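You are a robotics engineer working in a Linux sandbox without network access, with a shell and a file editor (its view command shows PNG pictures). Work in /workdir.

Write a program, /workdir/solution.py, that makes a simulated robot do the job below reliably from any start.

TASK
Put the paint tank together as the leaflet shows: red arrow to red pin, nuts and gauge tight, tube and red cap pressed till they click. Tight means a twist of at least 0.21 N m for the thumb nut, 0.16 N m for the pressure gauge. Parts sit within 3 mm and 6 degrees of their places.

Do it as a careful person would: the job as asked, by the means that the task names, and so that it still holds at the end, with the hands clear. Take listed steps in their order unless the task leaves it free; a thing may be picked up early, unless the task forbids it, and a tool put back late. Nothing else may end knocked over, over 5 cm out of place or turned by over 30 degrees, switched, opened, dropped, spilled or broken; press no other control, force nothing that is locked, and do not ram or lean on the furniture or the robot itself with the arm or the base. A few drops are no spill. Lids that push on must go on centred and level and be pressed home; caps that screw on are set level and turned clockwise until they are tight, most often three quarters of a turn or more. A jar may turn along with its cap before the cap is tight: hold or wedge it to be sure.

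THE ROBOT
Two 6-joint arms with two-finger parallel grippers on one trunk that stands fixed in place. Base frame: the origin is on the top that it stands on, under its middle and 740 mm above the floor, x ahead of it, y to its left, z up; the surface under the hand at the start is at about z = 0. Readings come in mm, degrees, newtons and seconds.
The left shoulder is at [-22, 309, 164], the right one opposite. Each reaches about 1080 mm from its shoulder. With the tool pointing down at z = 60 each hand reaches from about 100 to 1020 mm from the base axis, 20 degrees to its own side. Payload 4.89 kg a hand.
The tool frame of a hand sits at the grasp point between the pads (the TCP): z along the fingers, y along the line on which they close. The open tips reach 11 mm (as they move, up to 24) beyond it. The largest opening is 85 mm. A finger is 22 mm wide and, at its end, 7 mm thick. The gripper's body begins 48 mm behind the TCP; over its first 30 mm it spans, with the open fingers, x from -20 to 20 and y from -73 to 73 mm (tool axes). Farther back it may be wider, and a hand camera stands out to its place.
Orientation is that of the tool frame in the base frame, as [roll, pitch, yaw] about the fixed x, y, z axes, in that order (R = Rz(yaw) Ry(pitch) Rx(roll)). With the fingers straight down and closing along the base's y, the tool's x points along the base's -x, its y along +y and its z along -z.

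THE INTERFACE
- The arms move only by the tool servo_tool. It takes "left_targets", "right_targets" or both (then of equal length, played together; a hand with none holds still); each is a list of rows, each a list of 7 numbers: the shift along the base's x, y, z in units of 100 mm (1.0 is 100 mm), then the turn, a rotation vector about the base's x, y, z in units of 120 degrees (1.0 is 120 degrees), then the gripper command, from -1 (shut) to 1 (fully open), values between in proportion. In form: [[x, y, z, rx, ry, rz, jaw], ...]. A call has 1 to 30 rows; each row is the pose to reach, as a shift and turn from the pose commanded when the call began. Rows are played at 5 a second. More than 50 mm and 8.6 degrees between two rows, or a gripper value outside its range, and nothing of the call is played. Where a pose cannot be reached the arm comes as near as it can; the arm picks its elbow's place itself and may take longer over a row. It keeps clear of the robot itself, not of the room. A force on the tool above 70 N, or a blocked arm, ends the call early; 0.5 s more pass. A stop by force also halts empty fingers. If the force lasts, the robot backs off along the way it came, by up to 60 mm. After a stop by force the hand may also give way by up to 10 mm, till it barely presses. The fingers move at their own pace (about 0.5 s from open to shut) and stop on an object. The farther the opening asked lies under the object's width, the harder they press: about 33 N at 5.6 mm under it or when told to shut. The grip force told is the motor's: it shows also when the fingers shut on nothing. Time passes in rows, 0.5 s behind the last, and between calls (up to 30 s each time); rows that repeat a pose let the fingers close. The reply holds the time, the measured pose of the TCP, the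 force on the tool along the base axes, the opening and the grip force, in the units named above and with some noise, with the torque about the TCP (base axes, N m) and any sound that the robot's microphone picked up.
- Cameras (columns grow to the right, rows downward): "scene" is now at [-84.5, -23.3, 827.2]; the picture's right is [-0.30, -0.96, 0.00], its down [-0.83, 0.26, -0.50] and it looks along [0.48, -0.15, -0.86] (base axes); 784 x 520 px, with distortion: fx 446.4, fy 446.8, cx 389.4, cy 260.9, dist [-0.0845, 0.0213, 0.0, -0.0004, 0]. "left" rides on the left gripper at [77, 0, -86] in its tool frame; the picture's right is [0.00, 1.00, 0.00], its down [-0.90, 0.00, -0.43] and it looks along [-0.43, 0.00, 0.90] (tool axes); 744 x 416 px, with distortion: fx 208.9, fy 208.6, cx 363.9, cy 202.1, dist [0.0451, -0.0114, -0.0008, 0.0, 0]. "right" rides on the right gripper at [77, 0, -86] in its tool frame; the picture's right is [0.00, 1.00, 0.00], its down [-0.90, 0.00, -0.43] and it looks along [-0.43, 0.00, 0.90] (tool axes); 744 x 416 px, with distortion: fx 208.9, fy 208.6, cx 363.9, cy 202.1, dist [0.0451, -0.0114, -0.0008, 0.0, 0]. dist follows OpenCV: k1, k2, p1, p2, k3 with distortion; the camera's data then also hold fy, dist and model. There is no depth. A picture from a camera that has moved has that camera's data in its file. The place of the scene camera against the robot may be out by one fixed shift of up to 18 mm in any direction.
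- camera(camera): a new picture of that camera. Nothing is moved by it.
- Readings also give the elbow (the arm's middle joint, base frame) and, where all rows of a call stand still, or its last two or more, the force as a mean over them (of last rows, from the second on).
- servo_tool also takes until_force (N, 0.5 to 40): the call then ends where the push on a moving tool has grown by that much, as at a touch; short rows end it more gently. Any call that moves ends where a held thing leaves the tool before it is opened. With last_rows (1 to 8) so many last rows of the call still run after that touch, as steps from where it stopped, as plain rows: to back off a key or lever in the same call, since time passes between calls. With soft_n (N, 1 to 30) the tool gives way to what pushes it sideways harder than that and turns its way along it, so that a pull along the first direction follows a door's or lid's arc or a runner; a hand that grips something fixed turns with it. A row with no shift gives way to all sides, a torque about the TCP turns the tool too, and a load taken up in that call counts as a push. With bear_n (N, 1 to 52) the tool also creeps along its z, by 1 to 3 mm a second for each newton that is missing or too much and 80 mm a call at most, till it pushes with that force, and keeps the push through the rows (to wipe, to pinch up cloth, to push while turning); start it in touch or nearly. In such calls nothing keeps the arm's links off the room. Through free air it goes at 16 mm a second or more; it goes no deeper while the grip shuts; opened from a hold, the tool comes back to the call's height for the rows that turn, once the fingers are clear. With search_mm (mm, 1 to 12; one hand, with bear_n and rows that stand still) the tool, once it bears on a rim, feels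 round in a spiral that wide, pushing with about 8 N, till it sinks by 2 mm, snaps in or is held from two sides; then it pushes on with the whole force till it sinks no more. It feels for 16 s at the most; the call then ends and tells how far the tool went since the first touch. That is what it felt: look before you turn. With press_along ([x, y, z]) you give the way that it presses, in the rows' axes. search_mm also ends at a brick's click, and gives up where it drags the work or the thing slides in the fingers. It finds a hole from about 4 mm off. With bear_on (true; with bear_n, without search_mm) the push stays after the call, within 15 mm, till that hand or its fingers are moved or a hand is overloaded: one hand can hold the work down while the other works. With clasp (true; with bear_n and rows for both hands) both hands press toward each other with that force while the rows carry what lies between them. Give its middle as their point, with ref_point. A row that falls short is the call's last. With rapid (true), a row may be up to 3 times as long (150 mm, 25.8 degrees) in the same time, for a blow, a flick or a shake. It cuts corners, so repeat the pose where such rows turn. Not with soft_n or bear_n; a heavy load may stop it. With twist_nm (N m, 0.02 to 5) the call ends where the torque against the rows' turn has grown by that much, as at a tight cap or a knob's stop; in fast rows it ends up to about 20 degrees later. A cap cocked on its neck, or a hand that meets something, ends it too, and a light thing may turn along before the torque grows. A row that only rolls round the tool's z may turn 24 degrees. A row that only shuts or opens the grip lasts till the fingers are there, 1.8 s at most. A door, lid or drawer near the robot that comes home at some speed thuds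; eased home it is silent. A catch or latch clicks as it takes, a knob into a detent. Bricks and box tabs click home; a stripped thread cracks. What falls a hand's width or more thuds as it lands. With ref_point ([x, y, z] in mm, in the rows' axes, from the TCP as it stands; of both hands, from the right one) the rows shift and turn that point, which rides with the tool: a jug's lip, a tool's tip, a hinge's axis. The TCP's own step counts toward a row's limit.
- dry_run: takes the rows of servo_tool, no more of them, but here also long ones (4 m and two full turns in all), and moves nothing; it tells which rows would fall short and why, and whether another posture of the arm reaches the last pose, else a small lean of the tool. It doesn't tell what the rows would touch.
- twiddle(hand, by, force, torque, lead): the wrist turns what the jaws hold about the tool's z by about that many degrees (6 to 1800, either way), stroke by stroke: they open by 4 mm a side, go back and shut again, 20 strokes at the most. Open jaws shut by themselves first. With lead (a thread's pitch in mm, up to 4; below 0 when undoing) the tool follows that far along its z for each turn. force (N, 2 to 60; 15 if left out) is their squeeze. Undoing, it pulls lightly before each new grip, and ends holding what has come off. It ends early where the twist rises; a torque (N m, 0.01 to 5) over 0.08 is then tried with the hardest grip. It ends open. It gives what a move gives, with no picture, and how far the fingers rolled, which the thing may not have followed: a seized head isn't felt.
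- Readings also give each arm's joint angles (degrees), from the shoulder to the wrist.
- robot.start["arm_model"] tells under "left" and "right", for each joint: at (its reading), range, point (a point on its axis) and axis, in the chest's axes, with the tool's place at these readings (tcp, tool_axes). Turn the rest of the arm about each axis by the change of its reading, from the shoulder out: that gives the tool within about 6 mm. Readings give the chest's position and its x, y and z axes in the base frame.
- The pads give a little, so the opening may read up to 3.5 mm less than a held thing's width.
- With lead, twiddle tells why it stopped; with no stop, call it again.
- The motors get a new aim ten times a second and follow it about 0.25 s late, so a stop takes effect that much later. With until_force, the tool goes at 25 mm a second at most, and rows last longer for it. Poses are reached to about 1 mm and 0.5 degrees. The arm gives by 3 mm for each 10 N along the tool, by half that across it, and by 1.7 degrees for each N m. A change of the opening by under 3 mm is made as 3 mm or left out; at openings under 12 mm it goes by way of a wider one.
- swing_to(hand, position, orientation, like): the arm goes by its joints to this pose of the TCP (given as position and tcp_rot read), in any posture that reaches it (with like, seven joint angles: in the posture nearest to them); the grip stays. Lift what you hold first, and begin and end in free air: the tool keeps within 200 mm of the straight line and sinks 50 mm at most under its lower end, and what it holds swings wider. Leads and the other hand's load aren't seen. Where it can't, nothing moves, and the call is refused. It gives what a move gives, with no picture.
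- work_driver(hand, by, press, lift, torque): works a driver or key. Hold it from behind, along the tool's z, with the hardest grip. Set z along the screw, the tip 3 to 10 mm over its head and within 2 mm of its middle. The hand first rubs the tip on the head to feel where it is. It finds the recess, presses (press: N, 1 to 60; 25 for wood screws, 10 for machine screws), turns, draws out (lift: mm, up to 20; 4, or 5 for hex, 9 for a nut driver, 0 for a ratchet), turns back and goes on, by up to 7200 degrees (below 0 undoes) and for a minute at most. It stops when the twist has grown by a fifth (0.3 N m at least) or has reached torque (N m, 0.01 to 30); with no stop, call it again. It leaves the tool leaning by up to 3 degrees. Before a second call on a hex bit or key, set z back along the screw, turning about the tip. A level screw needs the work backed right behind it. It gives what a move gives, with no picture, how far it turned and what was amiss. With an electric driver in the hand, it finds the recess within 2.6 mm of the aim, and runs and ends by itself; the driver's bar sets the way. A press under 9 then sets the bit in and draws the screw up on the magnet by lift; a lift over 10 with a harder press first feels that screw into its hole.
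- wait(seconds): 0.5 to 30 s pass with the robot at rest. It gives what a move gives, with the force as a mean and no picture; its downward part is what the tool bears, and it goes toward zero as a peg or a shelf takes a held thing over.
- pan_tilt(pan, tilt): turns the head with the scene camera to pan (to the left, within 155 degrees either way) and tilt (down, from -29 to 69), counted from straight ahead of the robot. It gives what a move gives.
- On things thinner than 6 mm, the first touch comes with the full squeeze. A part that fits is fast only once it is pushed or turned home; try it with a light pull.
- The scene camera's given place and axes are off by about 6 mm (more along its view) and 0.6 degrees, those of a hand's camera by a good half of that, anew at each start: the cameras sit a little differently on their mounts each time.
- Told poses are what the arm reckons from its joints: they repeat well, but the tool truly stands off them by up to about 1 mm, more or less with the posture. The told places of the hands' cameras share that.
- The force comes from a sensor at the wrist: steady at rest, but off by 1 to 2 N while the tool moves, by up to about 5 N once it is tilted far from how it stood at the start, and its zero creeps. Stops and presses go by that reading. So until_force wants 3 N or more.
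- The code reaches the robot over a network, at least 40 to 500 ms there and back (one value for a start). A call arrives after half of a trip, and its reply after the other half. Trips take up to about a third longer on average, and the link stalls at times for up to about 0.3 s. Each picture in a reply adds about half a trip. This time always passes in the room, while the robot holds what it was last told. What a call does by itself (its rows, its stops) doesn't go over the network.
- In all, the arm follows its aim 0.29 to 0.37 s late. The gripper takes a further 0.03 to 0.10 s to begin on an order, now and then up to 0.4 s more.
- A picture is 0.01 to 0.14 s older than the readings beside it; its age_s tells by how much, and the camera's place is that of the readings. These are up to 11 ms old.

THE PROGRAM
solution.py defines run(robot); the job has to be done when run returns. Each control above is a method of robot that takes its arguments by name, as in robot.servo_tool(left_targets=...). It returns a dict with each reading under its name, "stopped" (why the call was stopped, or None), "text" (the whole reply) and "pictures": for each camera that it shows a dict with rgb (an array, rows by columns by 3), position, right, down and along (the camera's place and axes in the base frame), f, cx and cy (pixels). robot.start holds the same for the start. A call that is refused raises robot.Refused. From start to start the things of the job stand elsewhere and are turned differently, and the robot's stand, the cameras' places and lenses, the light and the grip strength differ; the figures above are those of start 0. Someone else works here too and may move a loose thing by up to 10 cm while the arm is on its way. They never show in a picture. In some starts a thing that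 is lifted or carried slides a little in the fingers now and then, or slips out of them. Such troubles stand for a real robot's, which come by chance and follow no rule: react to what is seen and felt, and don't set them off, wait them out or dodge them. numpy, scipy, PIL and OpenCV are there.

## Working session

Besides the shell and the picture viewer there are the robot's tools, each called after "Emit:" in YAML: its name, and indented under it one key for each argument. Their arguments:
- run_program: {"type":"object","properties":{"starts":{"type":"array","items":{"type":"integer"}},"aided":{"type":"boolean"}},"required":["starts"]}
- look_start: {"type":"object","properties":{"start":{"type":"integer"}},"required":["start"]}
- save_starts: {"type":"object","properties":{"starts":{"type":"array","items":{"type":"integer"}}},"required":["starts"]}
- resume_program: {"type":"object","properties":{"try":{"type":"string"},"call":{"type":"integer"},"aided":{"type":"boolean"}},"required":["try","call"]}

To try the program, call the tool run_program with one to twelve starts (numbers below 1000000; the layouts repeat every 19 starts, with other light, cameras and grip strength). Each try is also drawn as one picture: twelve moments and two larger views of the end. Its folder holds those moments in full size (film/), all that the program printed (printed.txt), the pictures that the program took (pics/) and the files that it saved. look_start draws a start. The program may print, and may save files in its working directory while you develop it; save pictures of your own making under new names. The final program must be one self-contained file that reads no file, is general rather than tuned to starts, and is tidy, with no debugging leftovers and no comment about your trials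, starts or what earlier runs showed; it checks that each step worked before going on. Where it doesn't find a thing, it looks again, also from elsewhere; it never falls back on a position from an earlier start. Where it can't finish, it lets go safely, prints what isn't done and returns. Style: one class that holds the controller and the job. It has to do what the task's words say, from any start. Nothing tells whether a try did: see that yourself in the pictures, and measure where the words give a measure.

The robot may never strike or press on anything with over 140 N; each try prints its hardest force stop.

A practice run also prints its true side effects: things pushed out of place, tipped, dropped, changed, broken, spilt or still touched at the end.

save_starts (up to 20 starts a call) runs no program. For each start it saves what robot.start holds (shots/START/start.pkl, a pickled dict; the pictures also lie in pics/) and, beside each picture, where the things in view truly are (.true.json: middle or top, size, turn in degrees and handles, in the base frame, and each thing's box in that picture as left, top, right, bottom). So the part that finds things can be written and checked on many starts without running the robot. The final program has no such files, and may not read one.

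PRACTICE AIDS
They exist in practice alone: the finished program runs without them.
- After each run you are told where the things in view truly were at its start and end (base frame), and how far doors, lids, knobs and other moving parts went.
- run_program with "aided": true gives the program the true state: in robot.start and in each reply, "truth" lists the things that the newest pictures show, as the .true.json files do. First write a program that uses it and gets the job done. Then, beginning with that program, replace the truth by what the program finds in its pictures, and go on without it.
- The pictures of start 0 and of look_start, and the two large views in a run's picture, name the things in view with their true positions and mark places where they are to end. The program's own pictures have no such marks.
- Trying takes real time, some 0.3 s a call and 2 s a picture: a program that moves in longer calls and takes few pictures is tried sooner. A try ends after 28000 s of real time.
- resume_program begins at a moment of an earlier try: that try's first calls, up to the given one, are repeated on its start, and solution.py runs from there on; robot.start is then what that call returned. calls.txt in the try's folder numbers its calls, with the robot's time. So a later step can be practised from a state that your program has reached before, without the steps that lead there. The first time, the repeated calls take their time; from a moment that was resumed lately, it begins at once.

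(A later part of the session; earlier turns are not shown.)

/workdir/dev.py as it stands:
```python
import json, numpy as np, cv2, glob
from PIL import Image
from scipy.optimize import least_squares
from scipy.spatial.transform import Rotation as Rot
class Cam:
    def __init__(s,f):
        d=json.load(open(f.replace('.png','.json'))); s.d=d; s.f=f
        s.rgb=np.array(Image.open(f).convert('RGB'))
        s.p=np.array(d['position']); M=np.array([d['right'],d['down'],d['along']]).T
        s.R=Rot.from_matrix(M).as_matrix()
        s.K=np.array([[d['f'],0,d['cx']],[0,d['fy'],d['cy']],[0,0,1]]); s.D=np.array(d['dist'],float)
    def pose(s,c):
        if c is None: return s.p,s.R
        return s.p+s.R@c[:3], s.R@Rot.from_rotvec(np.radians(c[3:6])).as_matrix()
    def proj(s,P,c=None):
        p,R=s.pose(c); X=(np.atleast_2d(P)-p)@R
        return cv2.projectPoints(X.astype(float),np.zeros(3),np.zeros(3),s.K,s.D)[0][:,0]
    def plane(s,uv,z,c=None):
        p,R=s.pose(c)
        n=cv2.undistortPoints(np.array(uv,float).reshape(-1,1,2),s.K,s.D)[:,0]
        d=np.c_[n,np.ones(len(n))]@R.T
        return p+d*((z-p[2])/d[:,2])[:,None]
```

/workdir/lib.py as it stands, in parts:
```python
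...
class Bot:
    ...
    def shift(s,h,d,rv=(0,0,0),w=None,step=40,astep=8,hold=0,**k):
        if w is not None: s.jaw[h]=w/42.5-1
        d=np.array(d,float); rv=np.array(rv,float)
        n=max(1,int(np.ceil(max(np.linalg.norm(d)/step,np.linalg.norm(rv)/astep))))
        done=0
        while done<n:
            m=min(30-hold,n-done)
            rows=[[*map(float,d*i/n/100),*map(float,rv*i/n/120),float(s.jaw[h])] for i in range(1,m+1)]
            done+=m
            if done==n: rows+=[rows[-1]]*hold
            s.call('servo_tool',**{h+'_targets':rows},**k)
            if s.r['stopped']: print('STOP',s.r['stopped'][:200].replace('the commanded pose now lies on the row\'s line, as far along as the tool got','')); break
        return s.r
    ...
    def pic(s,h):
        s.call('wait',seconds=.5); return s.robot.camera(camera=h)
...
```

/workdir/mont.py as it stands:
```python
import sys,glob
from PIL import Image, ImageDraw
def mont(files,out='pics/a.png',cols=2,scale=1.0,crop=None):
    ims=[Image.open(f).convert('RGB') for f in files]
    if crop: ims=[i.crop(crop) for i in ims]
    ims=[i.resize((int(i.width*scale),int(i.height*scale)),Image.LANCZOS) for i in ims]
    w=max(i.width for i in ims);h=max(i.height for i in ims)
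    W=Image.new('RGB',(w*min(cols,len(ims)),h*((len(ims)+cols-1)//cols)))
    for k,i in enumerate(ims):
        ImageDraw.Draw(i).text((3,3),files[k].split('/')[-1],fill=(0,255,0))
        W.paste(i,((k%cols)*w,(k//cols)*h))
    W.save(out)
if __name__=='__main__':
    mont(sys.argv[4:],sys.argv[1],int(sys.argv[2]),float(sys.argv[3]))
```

```bash
cd /workdir
mkdir -p src; cat > src/0_head.py <<'E'
"""Puts the paint tank together: liner, gasket, cover, four nuts, gauge, tube, red cap.

Lengths are in mm, angles in degrees and forces in N. A pose is a point and a rotation
matrix in the base frame.
"""

from types import SimpleNamespace

import cv2
import numpy as np
from scipy.ndimage import map_coordinates, maximum_filter
from scipy.optimize import least_squares
from scipy.spatial.transform import Rotation

HANDS = ("left", "right")
UP = np.array([0.0, 0.0, 1.0])

# The arm: link lengths, sideways offsets, and the joint ranges less a reserve.
UPPER_ARM, FOREARM, WRIST, HAND = 425.0, 392.0, 100.0, 242.0
SHOULDER_OFFSET, ELBOW_OFFSET, WRIST_OFFSET = 138.0, 7.0, 134.0
JOINT_LOW = np.array([-165.0, -90.0, 14.0, -60.0, 15.0, -168.0])
JOINT_HIGH = np.array([165.0, 107.0, 160.0, 268.0, 165.0, 168.0])
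OPEN = 85.0

# The tank and its cover. Heights are those of the assembled tank.
FLANGE_RADIUS, FLANGE_Z = 92.0, 112.0
BORE_RADIUS, COLLAR_Z = 56.5, 118.0
BOLT_CIRCLE, STUD_Z, PIN_Z = 80.0, 141.0, 134.0
STUD_ANGLES = (45.0, 225.0, 135.0, 315.0)
COVER_Z = 120.0
PLATE, BOSS, PORT, STEM = 6.0, 26.0, 28.0, 40.0
FITTING_CIRCLE = 48.0


def spin(axis, degrees):
    """The rotation matrix of a turn about one of the base's axes."""
    return Rotation.from_euler(axis, degrees, degrees=True).as_matrix()


def tool_axes(yaw, lean=0.0):
    """Fingers down, camera behind them as seen along yaw, fingers leaning that way by lean."""
    return spin("z", yaw) @ spin("y", -lean) @ np.diag([-1.0, 1.0, -1.0])


def turn_between(first, second):
    """The rotation vector that takes one orientation to another."""
    return Rotation.from_matrix(second @ np.swapaxes(first, -1, -2)).as_rotvec(degrees=True)


def polar(radius, degrees, z=0.0):
    """Points given by radius, angle and height."""
    a = np.radians(degrees)
    return np.stack(np.broadcast_arrays(radius * np.cos(a), radius * np.sin(a), z), -1)


def bearing(vector):
    """The direction of a vector as seen from above."""
    return float(np.degrees(np.arctan2(vector[1], vector[0])))


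def apart(a, b):
    """The distance between two points as seen from above."""
    return float(np.hypot(a[0] - b[0], a[1] - b[1]))


def wrap(degrees):
    """The same angle between -180 and 180."""
    return (degrees + 180.0) % 360.0 - 180.0


def tip_reach(opening):
    """How far the fingertips stand beyond the TCP at an opening."""
    return float(np.interp(opening, [0, 28, 50, 70, OPEN], [24.3, 24.2, 21.4, 16.5, 11.0]))


E
cat > src/1_motion.py <<'E'
class PaintTankJob:
    """The controller for both arms and the job that it does."""

    def __init__(self, robot):
        self.robot = robot
        self.reply = robot.start
        chest = np.array(robot.start["chest position"], float)
        self.base = {h: chest + robot.start["arm_model"][h]["point"][0] for h in HANDS}
        self.opening = {h: OPEN for h in HANDS}
        self.mount = {h: np.zeros(6) for h in HANDS}
        self.load = {h: None for h in HANDS}
        self.loose = []
        self.tank = None
        self.leaflet = None
        self.wall = None
        self.done = []

    # ------------------------------------------------------------------ readings and moves

    def call(self, control, **arguments):
        self.reply = getattr(self.robot, control)(**arguments)
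        return self.reply

    def pose(self, hand):
        angles = self.reply[f"{hand}_tcp_rot"]
        return (np.array(self.reply[f"{hand}_position"], float),
                Rotation.from_euler("xyz", angles, degrees=True).as_matrix())

    def posture(self, hand):
        return np.delete(np.array(self.reply[f"{hand}_joint angles"], float), 2)

    def width(self, hand):
        return self.reply[f"{hand}_grip_width"]

    def force(self, hand):
        return np.array(self.reply[f"{hand}_ft_force"], float)

    def play(self, hand, shifts, turns, **options):
        """Plays rows of shifts and turns in one call; true if the call ran to its end."""
        jaw = np.full((len(shifts), 1), 2 * self.opening[hand] / OPEN - 1)
        rows = np.hstack([np.asarray(shifts) / 100.0, np.asarray(turns) / 120.0, jaw])
        self.call("servo_tool", **{f"{hand}_targets": rows.tolist()}, **options)
        return not self.reply["stopped"]

    def shift(self, hand, by, turn=(0, 0, 0), step=30.0, **options):
        """Moves the tool along a straight line; true if nothing stopped it."""
        count = max(1, int(np.ceil(max(np.linalg.norm(by) / step, np.linalg.norm(turn) / 8))))
        for first in range(0, count, 30):
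            share = np.arange(1, min(30, count - first) + 1)[:, None] / count
            if not self.play(hand, share * by, share * turn, **options):
                return False
        return True

    def move(self, hand, point, axes=None, **options):
        """Moves the tool straight to a pose; true if nothing stopped it."""
        here, now = self.pose(hand)
        turn = np.zeros(3) if axes is None else turn_between(now, axes)
        return self.shift(hand, point - here, turn, **options)

    def set_fingers(self, hand, opening):
        self.opening[hand] = float(min(opening, OPEN))
        self.shift(hand, np.zeros(3))

    def travel(self, hand, point, axes):
        """Takes the tool to a pose on a path that keeps the arm and its load clear."""
        path = self.plan_path(hand, self.solve(hand, point[None], axes[None])[0])
        points, frames = self.skeleton(hand, path)[-2:]
        kept = [0]
        for i in range(1, len(path) - 1):
            if (np.linalg.norm(points[i + 1] - points[kept[-1]]) > 46
                    or np.linalg.norm(turn_between(frames[kept[-1]], frames[i + 1])) > 8):
                kept.append(i)
        kept.append(len(path) - 1)
        for first in range(0, len(kept) - 1, 21):
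            start, rows = kept[first], kept[first + 1:first + 22]
            if not self.play(hand, points[rows] - points[start],
                             turn_between(frames[start], frames[rows])):
                raise RuntimeError(f"the {hand} arm was stopped: {self.reply['stopped']}")
        here, now = self.pose(hand)
        if np.linalg.norm(here - point) > 8 or np.linalg.norm(turn_between(now, axes)) > 4:
            raise RuntimeError(f"the {hand} arm fell short of its pose")

    # ------------------------------------------------------------------ the arm's geometry

    def solve(self, hand, points, axes):
        """The joint angles for tool poses; NaN where a pose is out of reach."""
        mirror = np.array([1.0, -1.0 if hand == "left" else 1.0, 1.0])
        x, z = axes[:, :, 0] * mirror, axes[:, :, 2] * mirror
        wrist = (points - self.base[hand]) * mirror - HAND * z
        with np.errstate(invalid="ignore"):
            swing = (np.arctan2(wrist[:, 1], wrist[:, 0])
                     - np.arcsin(WRIST_OFFSET / np.hypot(wrist[:, 0], wrist[:, 1])))
            out, side = polar(1, np.degrees(swing)), polar(1, np.degrees(swing) + 90)
            dip = np.arctan2(-(z * out).sum(1), -z[:, 2])
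            reach = (wrist * out).sum(1) - WRIST * np.cos(dip)
            rise = wrist[:, 2] + WRIST * np.sin(dip)
            elbow = np.arccos((reach ** 2 + rise ** 2 - UPPER_ARM ** 2 - FOREARM ** 2)
                              / (2 * UPPER_ARM * FOREARM))
            shoulder = np.arctan2(reach, rise) - np.arctan2(
                FOREARM * np.sin(elbow), UPPER_ARM + FOREARM * np.cos(elbow))
            back = np.sin(dip)[:, None] * UP - np.cos(dip)[:, None] * out
            roll = np.arctan2((np.cross(back, x) * z).sum(1), (back * x).sum(1))
            joints = np.degrees(np.stack([swing, shoulder, elbow, shoulder + elbow - dip,
                                          np.arccos((z * side).sum(1)), roll], 1))
            joints[~((joints >= JOINT_LOW) & (joints <= JOINT_HIGH)).all(1)] = np.nan
        return joints

    def skeleton(self, hand, joints):
        """For postures: the corners of the arm from its foot outward, then the tool poses."""
        swing, shoulder, elbow, bend, tilt, roll = np.radians(joints).T[:, :, None]
        out, side = polar(1, joints[:, 0]), polar(1, joints[:, 0] + 90)
        dip = shoulder + elbow - bend
        upper = UPPER_ARM * (np.sin(shoulder) * out + np.cos(shoulder) * UP)
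        fore = FOREARM * (np.sin(shoulder + elbow) * out + np.cos(shoulder + elbow) * UP)
        link = np.cos(dip) * out - np.sin(dip) * UP
        z = np.cos(tilt) * side - np.sin(tilt) * (np.cos(dip) * UP + np.sin(dip) * out)
        x = -np.cos(roll) * link - np.sin(roll) * np.cross(z, link)
        wrist = upper + fore + WRIST_OFFSET * side
        corners = np.stack([
            0 * out - 110 * UP, 0 * out, (SHOULDER_OFFSET + 10) * side,
            (SHOULDER_OFFSET + 10) * side + upper, ELBOW_OFFSET * side + upper,
            ELBOW_OFFSET * side + upper + fore, wrist, wrist + WRIST * link,
            wrist + WRIST * link + 100 * z, wrist + WRIST * link + HAND * z], 1)
        mirror = np.array([1.0, -1.0 if hand == "left" else 1.0, 1.0])
        corners, x, z = corners * mirror + self.base[hand], x * mirror, z * mirror
        return corners[:, :-1], corners[:, -1], np.stack([x, np.cross(z, x), z], 2)

    @staticmethod
    def arm_balls(corners):
        """Balls that fill the links: their centres, radii and the link of each."""
        links = ((66, 2), (62, 2), (56, 8), (60, 3), (46, 8), (56, 3), (50, 3), (48, 3))
        centres, radii, owners = [], [], []
        for i, (radius, count) in enumerate(links):
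            for share in np.arange(count) / (count - (i == len(links) - 1)):
                centres.append(corners[:, i] + share * (corners[:, i + 1] - corners[:, i]))
                radii.append(radius)
                owners.append(i)
        return np.stack(centres, 1), np.array(radii, float), np.array(owners)

    @staticmethod
    def tool_balls(opening):
        """Balls that fill the gripper and its camera, as x, y, z, radius in the tool frame."""
        tip, half = tip_reach(opening), opening / 2
        balls = [(0, 0, -112, 44), (0, 0, -84, 42), (50, 0, -116, 22), (82, 0, -97, 32)]
        for s in (-1, 1):
            balls += [(x, s * (half + 4), tip - z, 6) for x in (-6, 6) for z in (6, 17)]
            balls += [(0, s * (half + 7), tip - 30, 13), (0, s * (half + 12), tip - 46, 17),
                      (0, s * (34 + 0.26 * opening), -44, 20), (0, s * 48, -72, 24)]
        return np.array(balls, float)

    def obstacles(self, ignore):
        """The things on the table as upright cylinders: x, y, radius, foot, top."""
        rows = [(0.0, 0.0, 60.0, 0.0, 200.0)]
        for thing in [self.tank] + self.loose:
            if thing is not None and thing is not ignore:
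                for radius, angle, *size in thing.bulk:
                    rows.append((*(thing.place + polar(radius, thing.yaw + angle))[:2], *size))
        return np.array(rows)

    def clearance(self, hand, joints, opening=None, ignore=None, load=None):
        """For postures: the room left round the arm, the gripper and a load, less reserves."""
        room = np.full(len(joints), -999.0)
        valid = ~np.isnan(joints).any(1)
        if not valid.any():
            return room
        corners, points, frames = self.skeleton(hand, joints[valid])
        arm, arm_radii, owners = self.arm_balls(corners)
        tool = self.tool_balls(max(self.width(hand), self.opening[hand])
                               if opening is None else opening)
        finger = np.zeros(len(tool), bool) if load is None else np.zeros(len(tool) + len(load), bool)
        finger[:len(tool)] = tool[:, 3] < 10
        tool = tool if load is None else np.vstack([tool, load])
        held = points[:, None] + np.einsum("nij,kj->nki", frames, tool[:, :3])
        moving = owners >= 2
        centres = np.concatenate([arm[:, moving], held], 1)
        radii = np.r_[arm_radii[moving] + 12, tool[:, 3] + np.where(tool[:, 3] > 15, 5, 1.5)]
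        x, y, z = centres.transpose(2, 0, 1)
        gaps = [np.where(np.r_[np.zeros(moving.sum(), bool), finger], 99.0, z)]
        if self.wall is not None:
            gaps.append(y - self.wall)
        if self.leaflet is not None:
            gaps.append(self.leaflet_gap(centres))
        for cx, cy, radius, foot, top in self.obstacles(ignore):
            gaps.append(self.box_gap(np.hypot(x - cx, y - cy) - radius,
                                     np.maximum(foot - z, z - top)))
        gaps.append(np.hypot(x + 0.08 * z, y) - 45)
        least = (np.min(gaps, 0) - radii).min(1)

        other = HANDS[1 - HANDS.index(hand)]
        far_corners, far_point, far_frame = self.skeleton(other, self.posture(other)[None])
        far, far_radii, _ = self.arm_balls(far_corners)
        far_tool = self.tool_balls(OPEN)
        far = np.vstack([far[0], far_point + far_tool[:, :3] @ far_frame[0].T])
        for centre, radius in zip(far, np.r_[far_radii, far_tool[:, 3]]):
            gap = np.linalg.norm(centres - centre, axis=2) - radii - radius - 15
            least = np.minimum(least, gap.min(1))
        outer = np.r_[owners[moving] >= 6, np.ones(len(tool), bool)]
        gripper = np.r_[np.zeros(moving.sum(), bool), np.ones(len(tool), bool)]
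        for i in np.flatnonzero(owners <= 4):
            mine = gripper if owners[i] == 4 else outer
            gap = np.linalg.norm(centres[:, mine] - arm[:, i, None], axis=2) - radii[mine]
            least = np.minimum(least, gap.min(1) - arm_radii[i] - 4)
        room[valid] = least
        return room

    @staticmethod
    def box_gap(a, b):
        """The distance from a body that is bounded by two faces at right angles."""
        return np.hypot(np.maximum(a, 0), np.maximum(b, 0)) + np.minimum(np.maximum(a, b), 0)

    def leaflet_gap(self, points):
        """The distance from the leaflet's stand and from the wall behind it."""
        local = (points - self.leaflet.place) @ spin("z", self.leaflet.yaw)
        depth, across, height = np.moveaxis(local, -1, 0)
        slope = np.arctan2(LEAFLET_HEIGHT, LEAFLET_DEPTH)
        face = np.maximum(height * np.cos(slope) - depth * np.sin(slope), height - LEAFLET_HEIGHT)
        stand = self.box_gap(face, np.abs(across) - LEAFLET_WIDTH / 2) - 5
        return np.minimum(stand, self.leaflet.place[0] + BACK_WALL - points[..., 0])

    def plan_path(self, hand, goal):
        """Postures from the present one to a goal: straight, or by way of higher poses."""
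        start = self.posture(hand)
        if np.isnan(goal).any():
            raise RuntimeError(f"a pose is out of the {hand} arm's reach")

        def room(joints):
            return self.clearance(hand, joints, load=self.load[hand])

        def line(a, b, step):
            return np.linspace(a, b, int(np.abs(b - a).max() / step) + 2)

        ends = np.array([start, goal])
        floor = np.minimum(room(ends), 8.0) - 0.5
        _, points, frames = self.skeleton(hand, ends)

        def clear(stops):
            path = np.vstack([line(a, b, 2.5) for a, b in zip(stops, stops[1:])])
            away = np.linalg.norm(self.skeleton(hand, path)[1][:, None] - points, axis=2)
            needed = np.minimum((floor + 0.1 * np.maximum(away - 15, 0)).min(1), 8.0)
            return (room(path) >= needed).all()

        def raised(end):
            ways = [UP * h for h in (40, 90, 150, 220)]
            ways += [UP * h - frames[end][:, 2] * d for d, h in ((70, 0), (70, 70), (150, 60))]
            found = self.solve(hand, points[end] + np.array(ways), np.array([frames[end]] * len(ways)))
            return [[]] + [[q] for q in found if not np.isnan(q).any()]

        def length(stops):
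            return sum(np.abs((b - a) * [2, 2, 2, 1, 1, 1]).max() + 3
                       for a, b in zip(stops, stops[1:]))

        routes = [[start, *a, *b, goal] for a in raised(0) for b in raised(1)]
        chance = np.random.default_rng(0)
        for _ in range(4):
            for stops in sorted(routes, key=length):
                if clear(stops):
                    return np.vstack([line(a, b, 0.4) for a, b in zip(stops, stops[1:])])
            firsts = [a for a in raised(0) if not a or clear([start, *a])]
            lasts = [b for b in raised(1) if not b or clear([*b, goal])]
            middles = start + chance.uniform(0, 1, (400, 6)) * (goal - start)
            middles = np.clip(middles + chance.normal(0, 18, (400, 6)), JOINT_LOW, JOINT_HIGH)
            routes = [[start, *firsts[chance.integers(len(firsts))], q,
                       *lasts[chance.integers(len(lasts))], goal]
                      for q in middles[room(middles) > 20][:80]]
        raise RuntimeError(f"no clear path for the {hand} arm")

E
cat > src/2_view.py <<'E'
    # ------------------------------------------------------------------ pictures

    def look(self, hand):
        """A picture from a hand's camera once the arm has come to rest."""
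        self.call("wait", seconds=0.5)
        return self.view(hand, self.robot.camera(camera=hand)["pictures"][hand])

    def view(self, camera, picture):
        """A picture with its camera's data and a mask of what the robot doesn't hide."""
        axes = np.array([picture["right"], picture["down"], picture["along"]]).T
        rgb = cv2.GaussianBlur(picture["rgb"].astype(np.float32), (0, 0), 0.6)
        red, green, blue = np.log(rgb + 8).transpose(2, 0, 1)
        view = SimpleNamespace(
            camera=camera, origin=np.array(picture["position"], float),
            axes=Rotation.from_matrix(axes).as_matrix(), bend=np.array(picture["dist"], float),
            focal=np.array([picture["f"], picture["fy"]]),
            middle=np.array([picture["cx"], picture["cy"]]),
            light=np.log(rgb.mean(2) + 8), red=red - green, warm=green - blue)
        view.free = self.unhidden(view)
        return view

    def stand(self, view):
        """Where a camera truly stood: its told pose, corrected for how it sits on its mount."""
        mount = self.mount.get(view.camera, np.zeros(6))
        return (view.origin + view.axes @ mount[:3],
                view.axes @ Rotation.from_rotvec(mount[3:], degrees=True).as_matrix())

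    def project(self, view, points):
        """The pixels of points; far outside the picture for those that the lens can't see."""
        origin, axes = self.stand(view)
        local = (points - origin) @ axes
        depth = np.maximum(local[..., 2], 1e-3)
        x, y = local[..., 0] / depth, local[..., 1] / depth
        k1, k2, p1, p2, k3 = view.bend
        r2 = np.minimum(x * x + y * y, 4.5)
        scale = 1 + r2 * (k1 + r2 * (k2 + r2 * k3))
        bent = np.stack([x * scale + 2 * p1 * x * y + p2 * (r2 + 2 * x * x),
                         y * scale + 2 * p2 * x * y + p1 * (r2 + 2 * y * y)], -1)
        return np.clip(bent * view.focal + view.middle, -5000, 5000)

    def unhidden(self, view):
        """The pixels that show neither the camera's own gripper nor an arm."""
        free = np.ones(view.light.shape, np.uint8)
        origin, axes = self.stand(view)
        corner = np.array([(x, y, z) for x in (0, 1) for y in (0, 1) for z in (0, 1)], float)
        globe = np.vstack([polar(np.cos(t), np.arange(0, 360, 30), np.sin(t))
                           for t in np.radians([-70, -35, 0, 35, 70])])
        bodies = []
        for hand in HANDS:
            point, frame = self.pose(hand)
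            centres, radii, owners = self.arm_balls(self.skeleton(hand, self.posture(hand)[None])[0])
            shown = owners < (5 if hand == view.camera else 9)
            bodies += [c + r * globe for c, r in zip(centres[0, shown], radii[shown])]
            if hand != view.camera:
                bodies += [point + frame @ ball[:3] + (ball[3] + 3) * globe
                           for ball in self.tool_balls(self.width(hand))]
                continue
            half, tip = self.width(hand) / 2, tip_reach(self.width(hand))
            pad = (-12, half - 1, tip - 42) + corner * (24, 13, 43)
            knuckle = np.vstack([(-16, half - 1, tip - 40) + corner * (32, 26, 8),
                                 (-21, 8, -70) + corner * (42, 62, 14)])
            body = (-30, -38, -75) + corner * (60, 76, 28)
            bodies += [point + (part * (1, s, 1)) @ frame.T
                       for part in (pad, knuckle, body) for s in (-1, 1)]
        for body in bodies:
            ahead = body[(body - origin) @ axes[:, 2] > 5]
            if len(ahead) > 2:
                hull = cv2.convexHull(self.project(view, ahead).astype(np.int32))
                cv2.fillConvexPoly(free, hull, 0)
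        free[[0, 1, -2, -1]] = 0
        free[:, [0, 1, -2, -1]] = 0
        return free

    @staticmethod
    def sample(image, pixels):
        """An image's values at pixels of any array shape; 0 outside it."""
        return map_coordinates(image, [pixels[..., 1], pixels[..., 0]], order=1, output=float)

E
cat > mk.sh <<'E'
#!/bin/bash
# builds core.py (importable) and solution.py; an optional dev tail replaces the entry point
cd /workdir; cat src/[0-8]_*.py > core.py
if [ -n "$1" ]; then cat core.py $1 > solution.py; else cat core.py src/9_run.py > solution.py; fi
python3 -m py_compile solution.py
E
chmod +x mk.sh; echo 'def run(robot): pass' > src/9_run.py; ./mk.sh
cat > off.py <<'E'
import pickle, json, numpy as np, cv2
from types import SimpleNamespace as NS
from PIL import Image
import core
from core import *
def job(s):
    d=pickle.load(open(f'shots/{s}/start.pkl','rb')); return PaintTankJob(NS(start=d,Refused=Exception))
def truth(s):
    th={}
    for c in ['scene','left','right']:
        for t in json.load(open(f'shots/{s}/pics/000_{c}.true.json'))['things']: th[(t['name'],tuple(t['centre']))]=t
    return list(th.values())
E
python3 -c "
from off import *
ims=[]
for s in (0,5,11):
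    j=job(s)
    for h in HANDS:
        p,R=j.pose(h); q=j.solve(h,p[None],R[None]); print(h,(q[0]-j.posture(h)).round(2),(j.skeleton(h,j.posture(h)[None])[1][0]-p).round(2),j.clearance(h,q).round(0))
for s,c in ((5,'right'),(5,'scene')):
    j=job(s); pic=j.reply['pictures'][c]; v=j.view(c,pic); im=pic['rgb'].copy(); im[v.free==0,1]=np.minimum(255,im[v.free==0,1].astype(int)+60); ims.append(im[:416,:744])
Image.fromarray(np.hstack(ims)).save('pics/a.png')
from dev import Cam
c=Cam('runs/002_start0/pics/009_right.png'); 
u=np.array([[743-205,415-(773-416)],[743-564,415-(766-416)]]); print(c.plane(u,0))
c=Cam('runs/002_start0/pics/007_right.png'); print(c.plane(np.array([[743-(1015-744),415-76],[743-(1460-744),415-70]]),265), c.plane(np.array([[743-(1041-744),415-353],[743-(1398-744),415-349]]),0), c.plane(np.array([[743-(900-744),415-237]]),0))
"
```

```text
left [ 0.06 -0.03  0.03  0.08  0.06  0.06] [ 0.16  0.18 -0.15] [92.]
right [ 0.09  0.1  -0.05  0.08  0.06  0.09] [-0.53  0.11 -0.18] [92.]
left [0.02 0.   0.   0.01 0.   0.02] [0.16 0.18 0.05] [92.]
right [ 0.02 -0.01 -0.05  0.03 -0.05  0.02] [-0.42 -0.14 -0.54] [92.]
left [ 0.03 -0.03  0.01 -0.02  0.   -0.07] [ 0.47  0.07 -0.22] [92.]
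right [ 0.    0.04 -0.    0.13 -0.05  0.  ] [-0.71  0.14  0.11] [92.]
[[ 5.42198385e+02  3.22749335e+01  0.00000000e+00]
 [ 5.49977116e+02 -3.98237552e+02  5.68434189e-14]]
[[ 698.55589642   36.34750325  265.        ]
 [ 729.54183922 -428.58778628  265.        ]] [[ 543.27433506   30.66477473    0.        ]
 [ 551.43391354 -400.63032274    0.        ]] [[737.47308756 352.81083447   0.        ]]
```

View /workdir/pics/a.png

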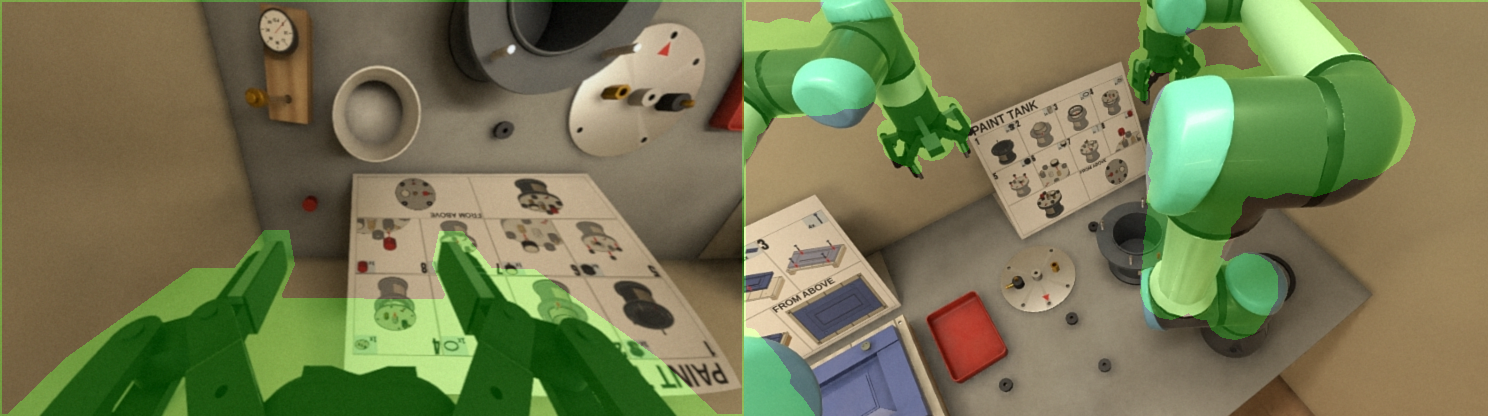

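```bash
cd /workdir; ls; cat mk.sh; wc -l src/*; cat src/0_head.py
```

```text
__pycache__
all.txt
core.py
dev.py
fit0.py
lib.py
mk.sh
mont.py
off.py
pics
runs
shots
solution.py
src
start0
#!/bin/bash
# builds core.py (importable) and solution.py; an optional dev tail replaces the entry point
cd /workdir; cat src/[0-8]_*.py > core.py
if [ -n "$1" ]; then cat core.py $1 > solution.py; else cat core.py src/9_run.py > solution.py; fi
python3 -m py_compile solution.py
   75 src/0_head.py
  266 src/1_motion.py
   78 src/2_view.py
    1 src/9_run.py
  420 total
"""Puts the paint tank together: liner, gasket, cover, four nuts, gauge, tube, red cap.

Lengths are in mm, angles in degrees and forces in N. A pose is a point and a rotation
matrix in the base frame.
"""

from types import SimpleNamespace

import cv2
import numpy as np
from scipy.ndimage import map_coordinates, maximum_filter
from scipy.optimize import least_squares
from scipy.spatial.transform import Rotation

HANDS = ("left", "right")
UP = np.array([0.0, 0.0, 1.0])

# The arm: link lengths, sideways offsets, and the joint ranges less a reserve.
UPPER_ARM, FOREARM, WRIST, HAND = 425.0, 392.0, 100.0, 242.0
SHOULDER_OFFSET, ELBOW_OFFSET, WRIST_OFFSET = 138.0, 7.0, 134.0
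JOINT_LOW = np.array([-165.0, -90.0, 14.0, -60.0, 15.0, -168.0])
JOINT_HIGH = np.array([165.0, 107.0, 160.0, 268.0, 165.0, 168.0])
OPEN = 85.0

# The tank and its cover. Heights are those of the assembled tank.
FLANGE_RADIUS, FLANGE_Z = 92.0, 112.0
BORE_RADIUS, COLLAR_Z = 56.5, 118.0
BOLT_CIRCLE, STUD_Z, PIN_Z = 80.0, 141.0, 134.0
STUD_ANGLES = (45.0, 225.0, 135.0, 315.0)
COVER_Z = 120.0
PLATE, BOSS, PORT, STEM = 6.0, 26.0, 28.0, 40.0
FITTING_CIRCLE = 48.0


def spin(axis, degrees):
    """The rotation matrix of a turn about one of the base's axes."""
    return Rotation.from_euler(axis, degrees, degrees=True).as_matrix()


def tool_axes(yaw, lean=0.0):
    """Fingers down, camera behind them as seen along yaw, fingers leaning that way by lean."""
    return spin("z", yaw) @ spin("y", -lean) @ np.diag([-1.0, 1.0, -1.0])


def turn_between(first, second):
    """The rotation vector that takes one orientation to another."""
    return Rotation.from_matrix(second @ np.swapaxes(first, -1, -2)).as_rotvec(degrees=True)


def polar(radius, degrees, z=0.0):
    """Points given by radius, angle and height."""
    a = np.radians(degrees)
    return np.stack(np.broadcast_arrays(radius * np.cos(a), radius * np.sin(a), z), -1)


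def bearing(vector):
    """The direction of a vector as seen from above."""
    return float(np.degrees(np.arctan2(vector[1], vector[0])))


def apart(a, b):
    """The distance between two points as seen from above."""
    return float(np.hypot(a[0] - b[0], a[1] - b[1]))


def wrap(degrees):
    """The same angle between -180 and 180."""
    return (degrees + 180.0) % 360.0 - 180.0


def tip_reach(opening):
    """How far the fingertips stand beyond the TCP at an opening."""
    return float(np.interp(opening, [0, 28, 50, 70, OPEN], [24.3, 24.2, 21.4, 16.5, 11.0]))
```

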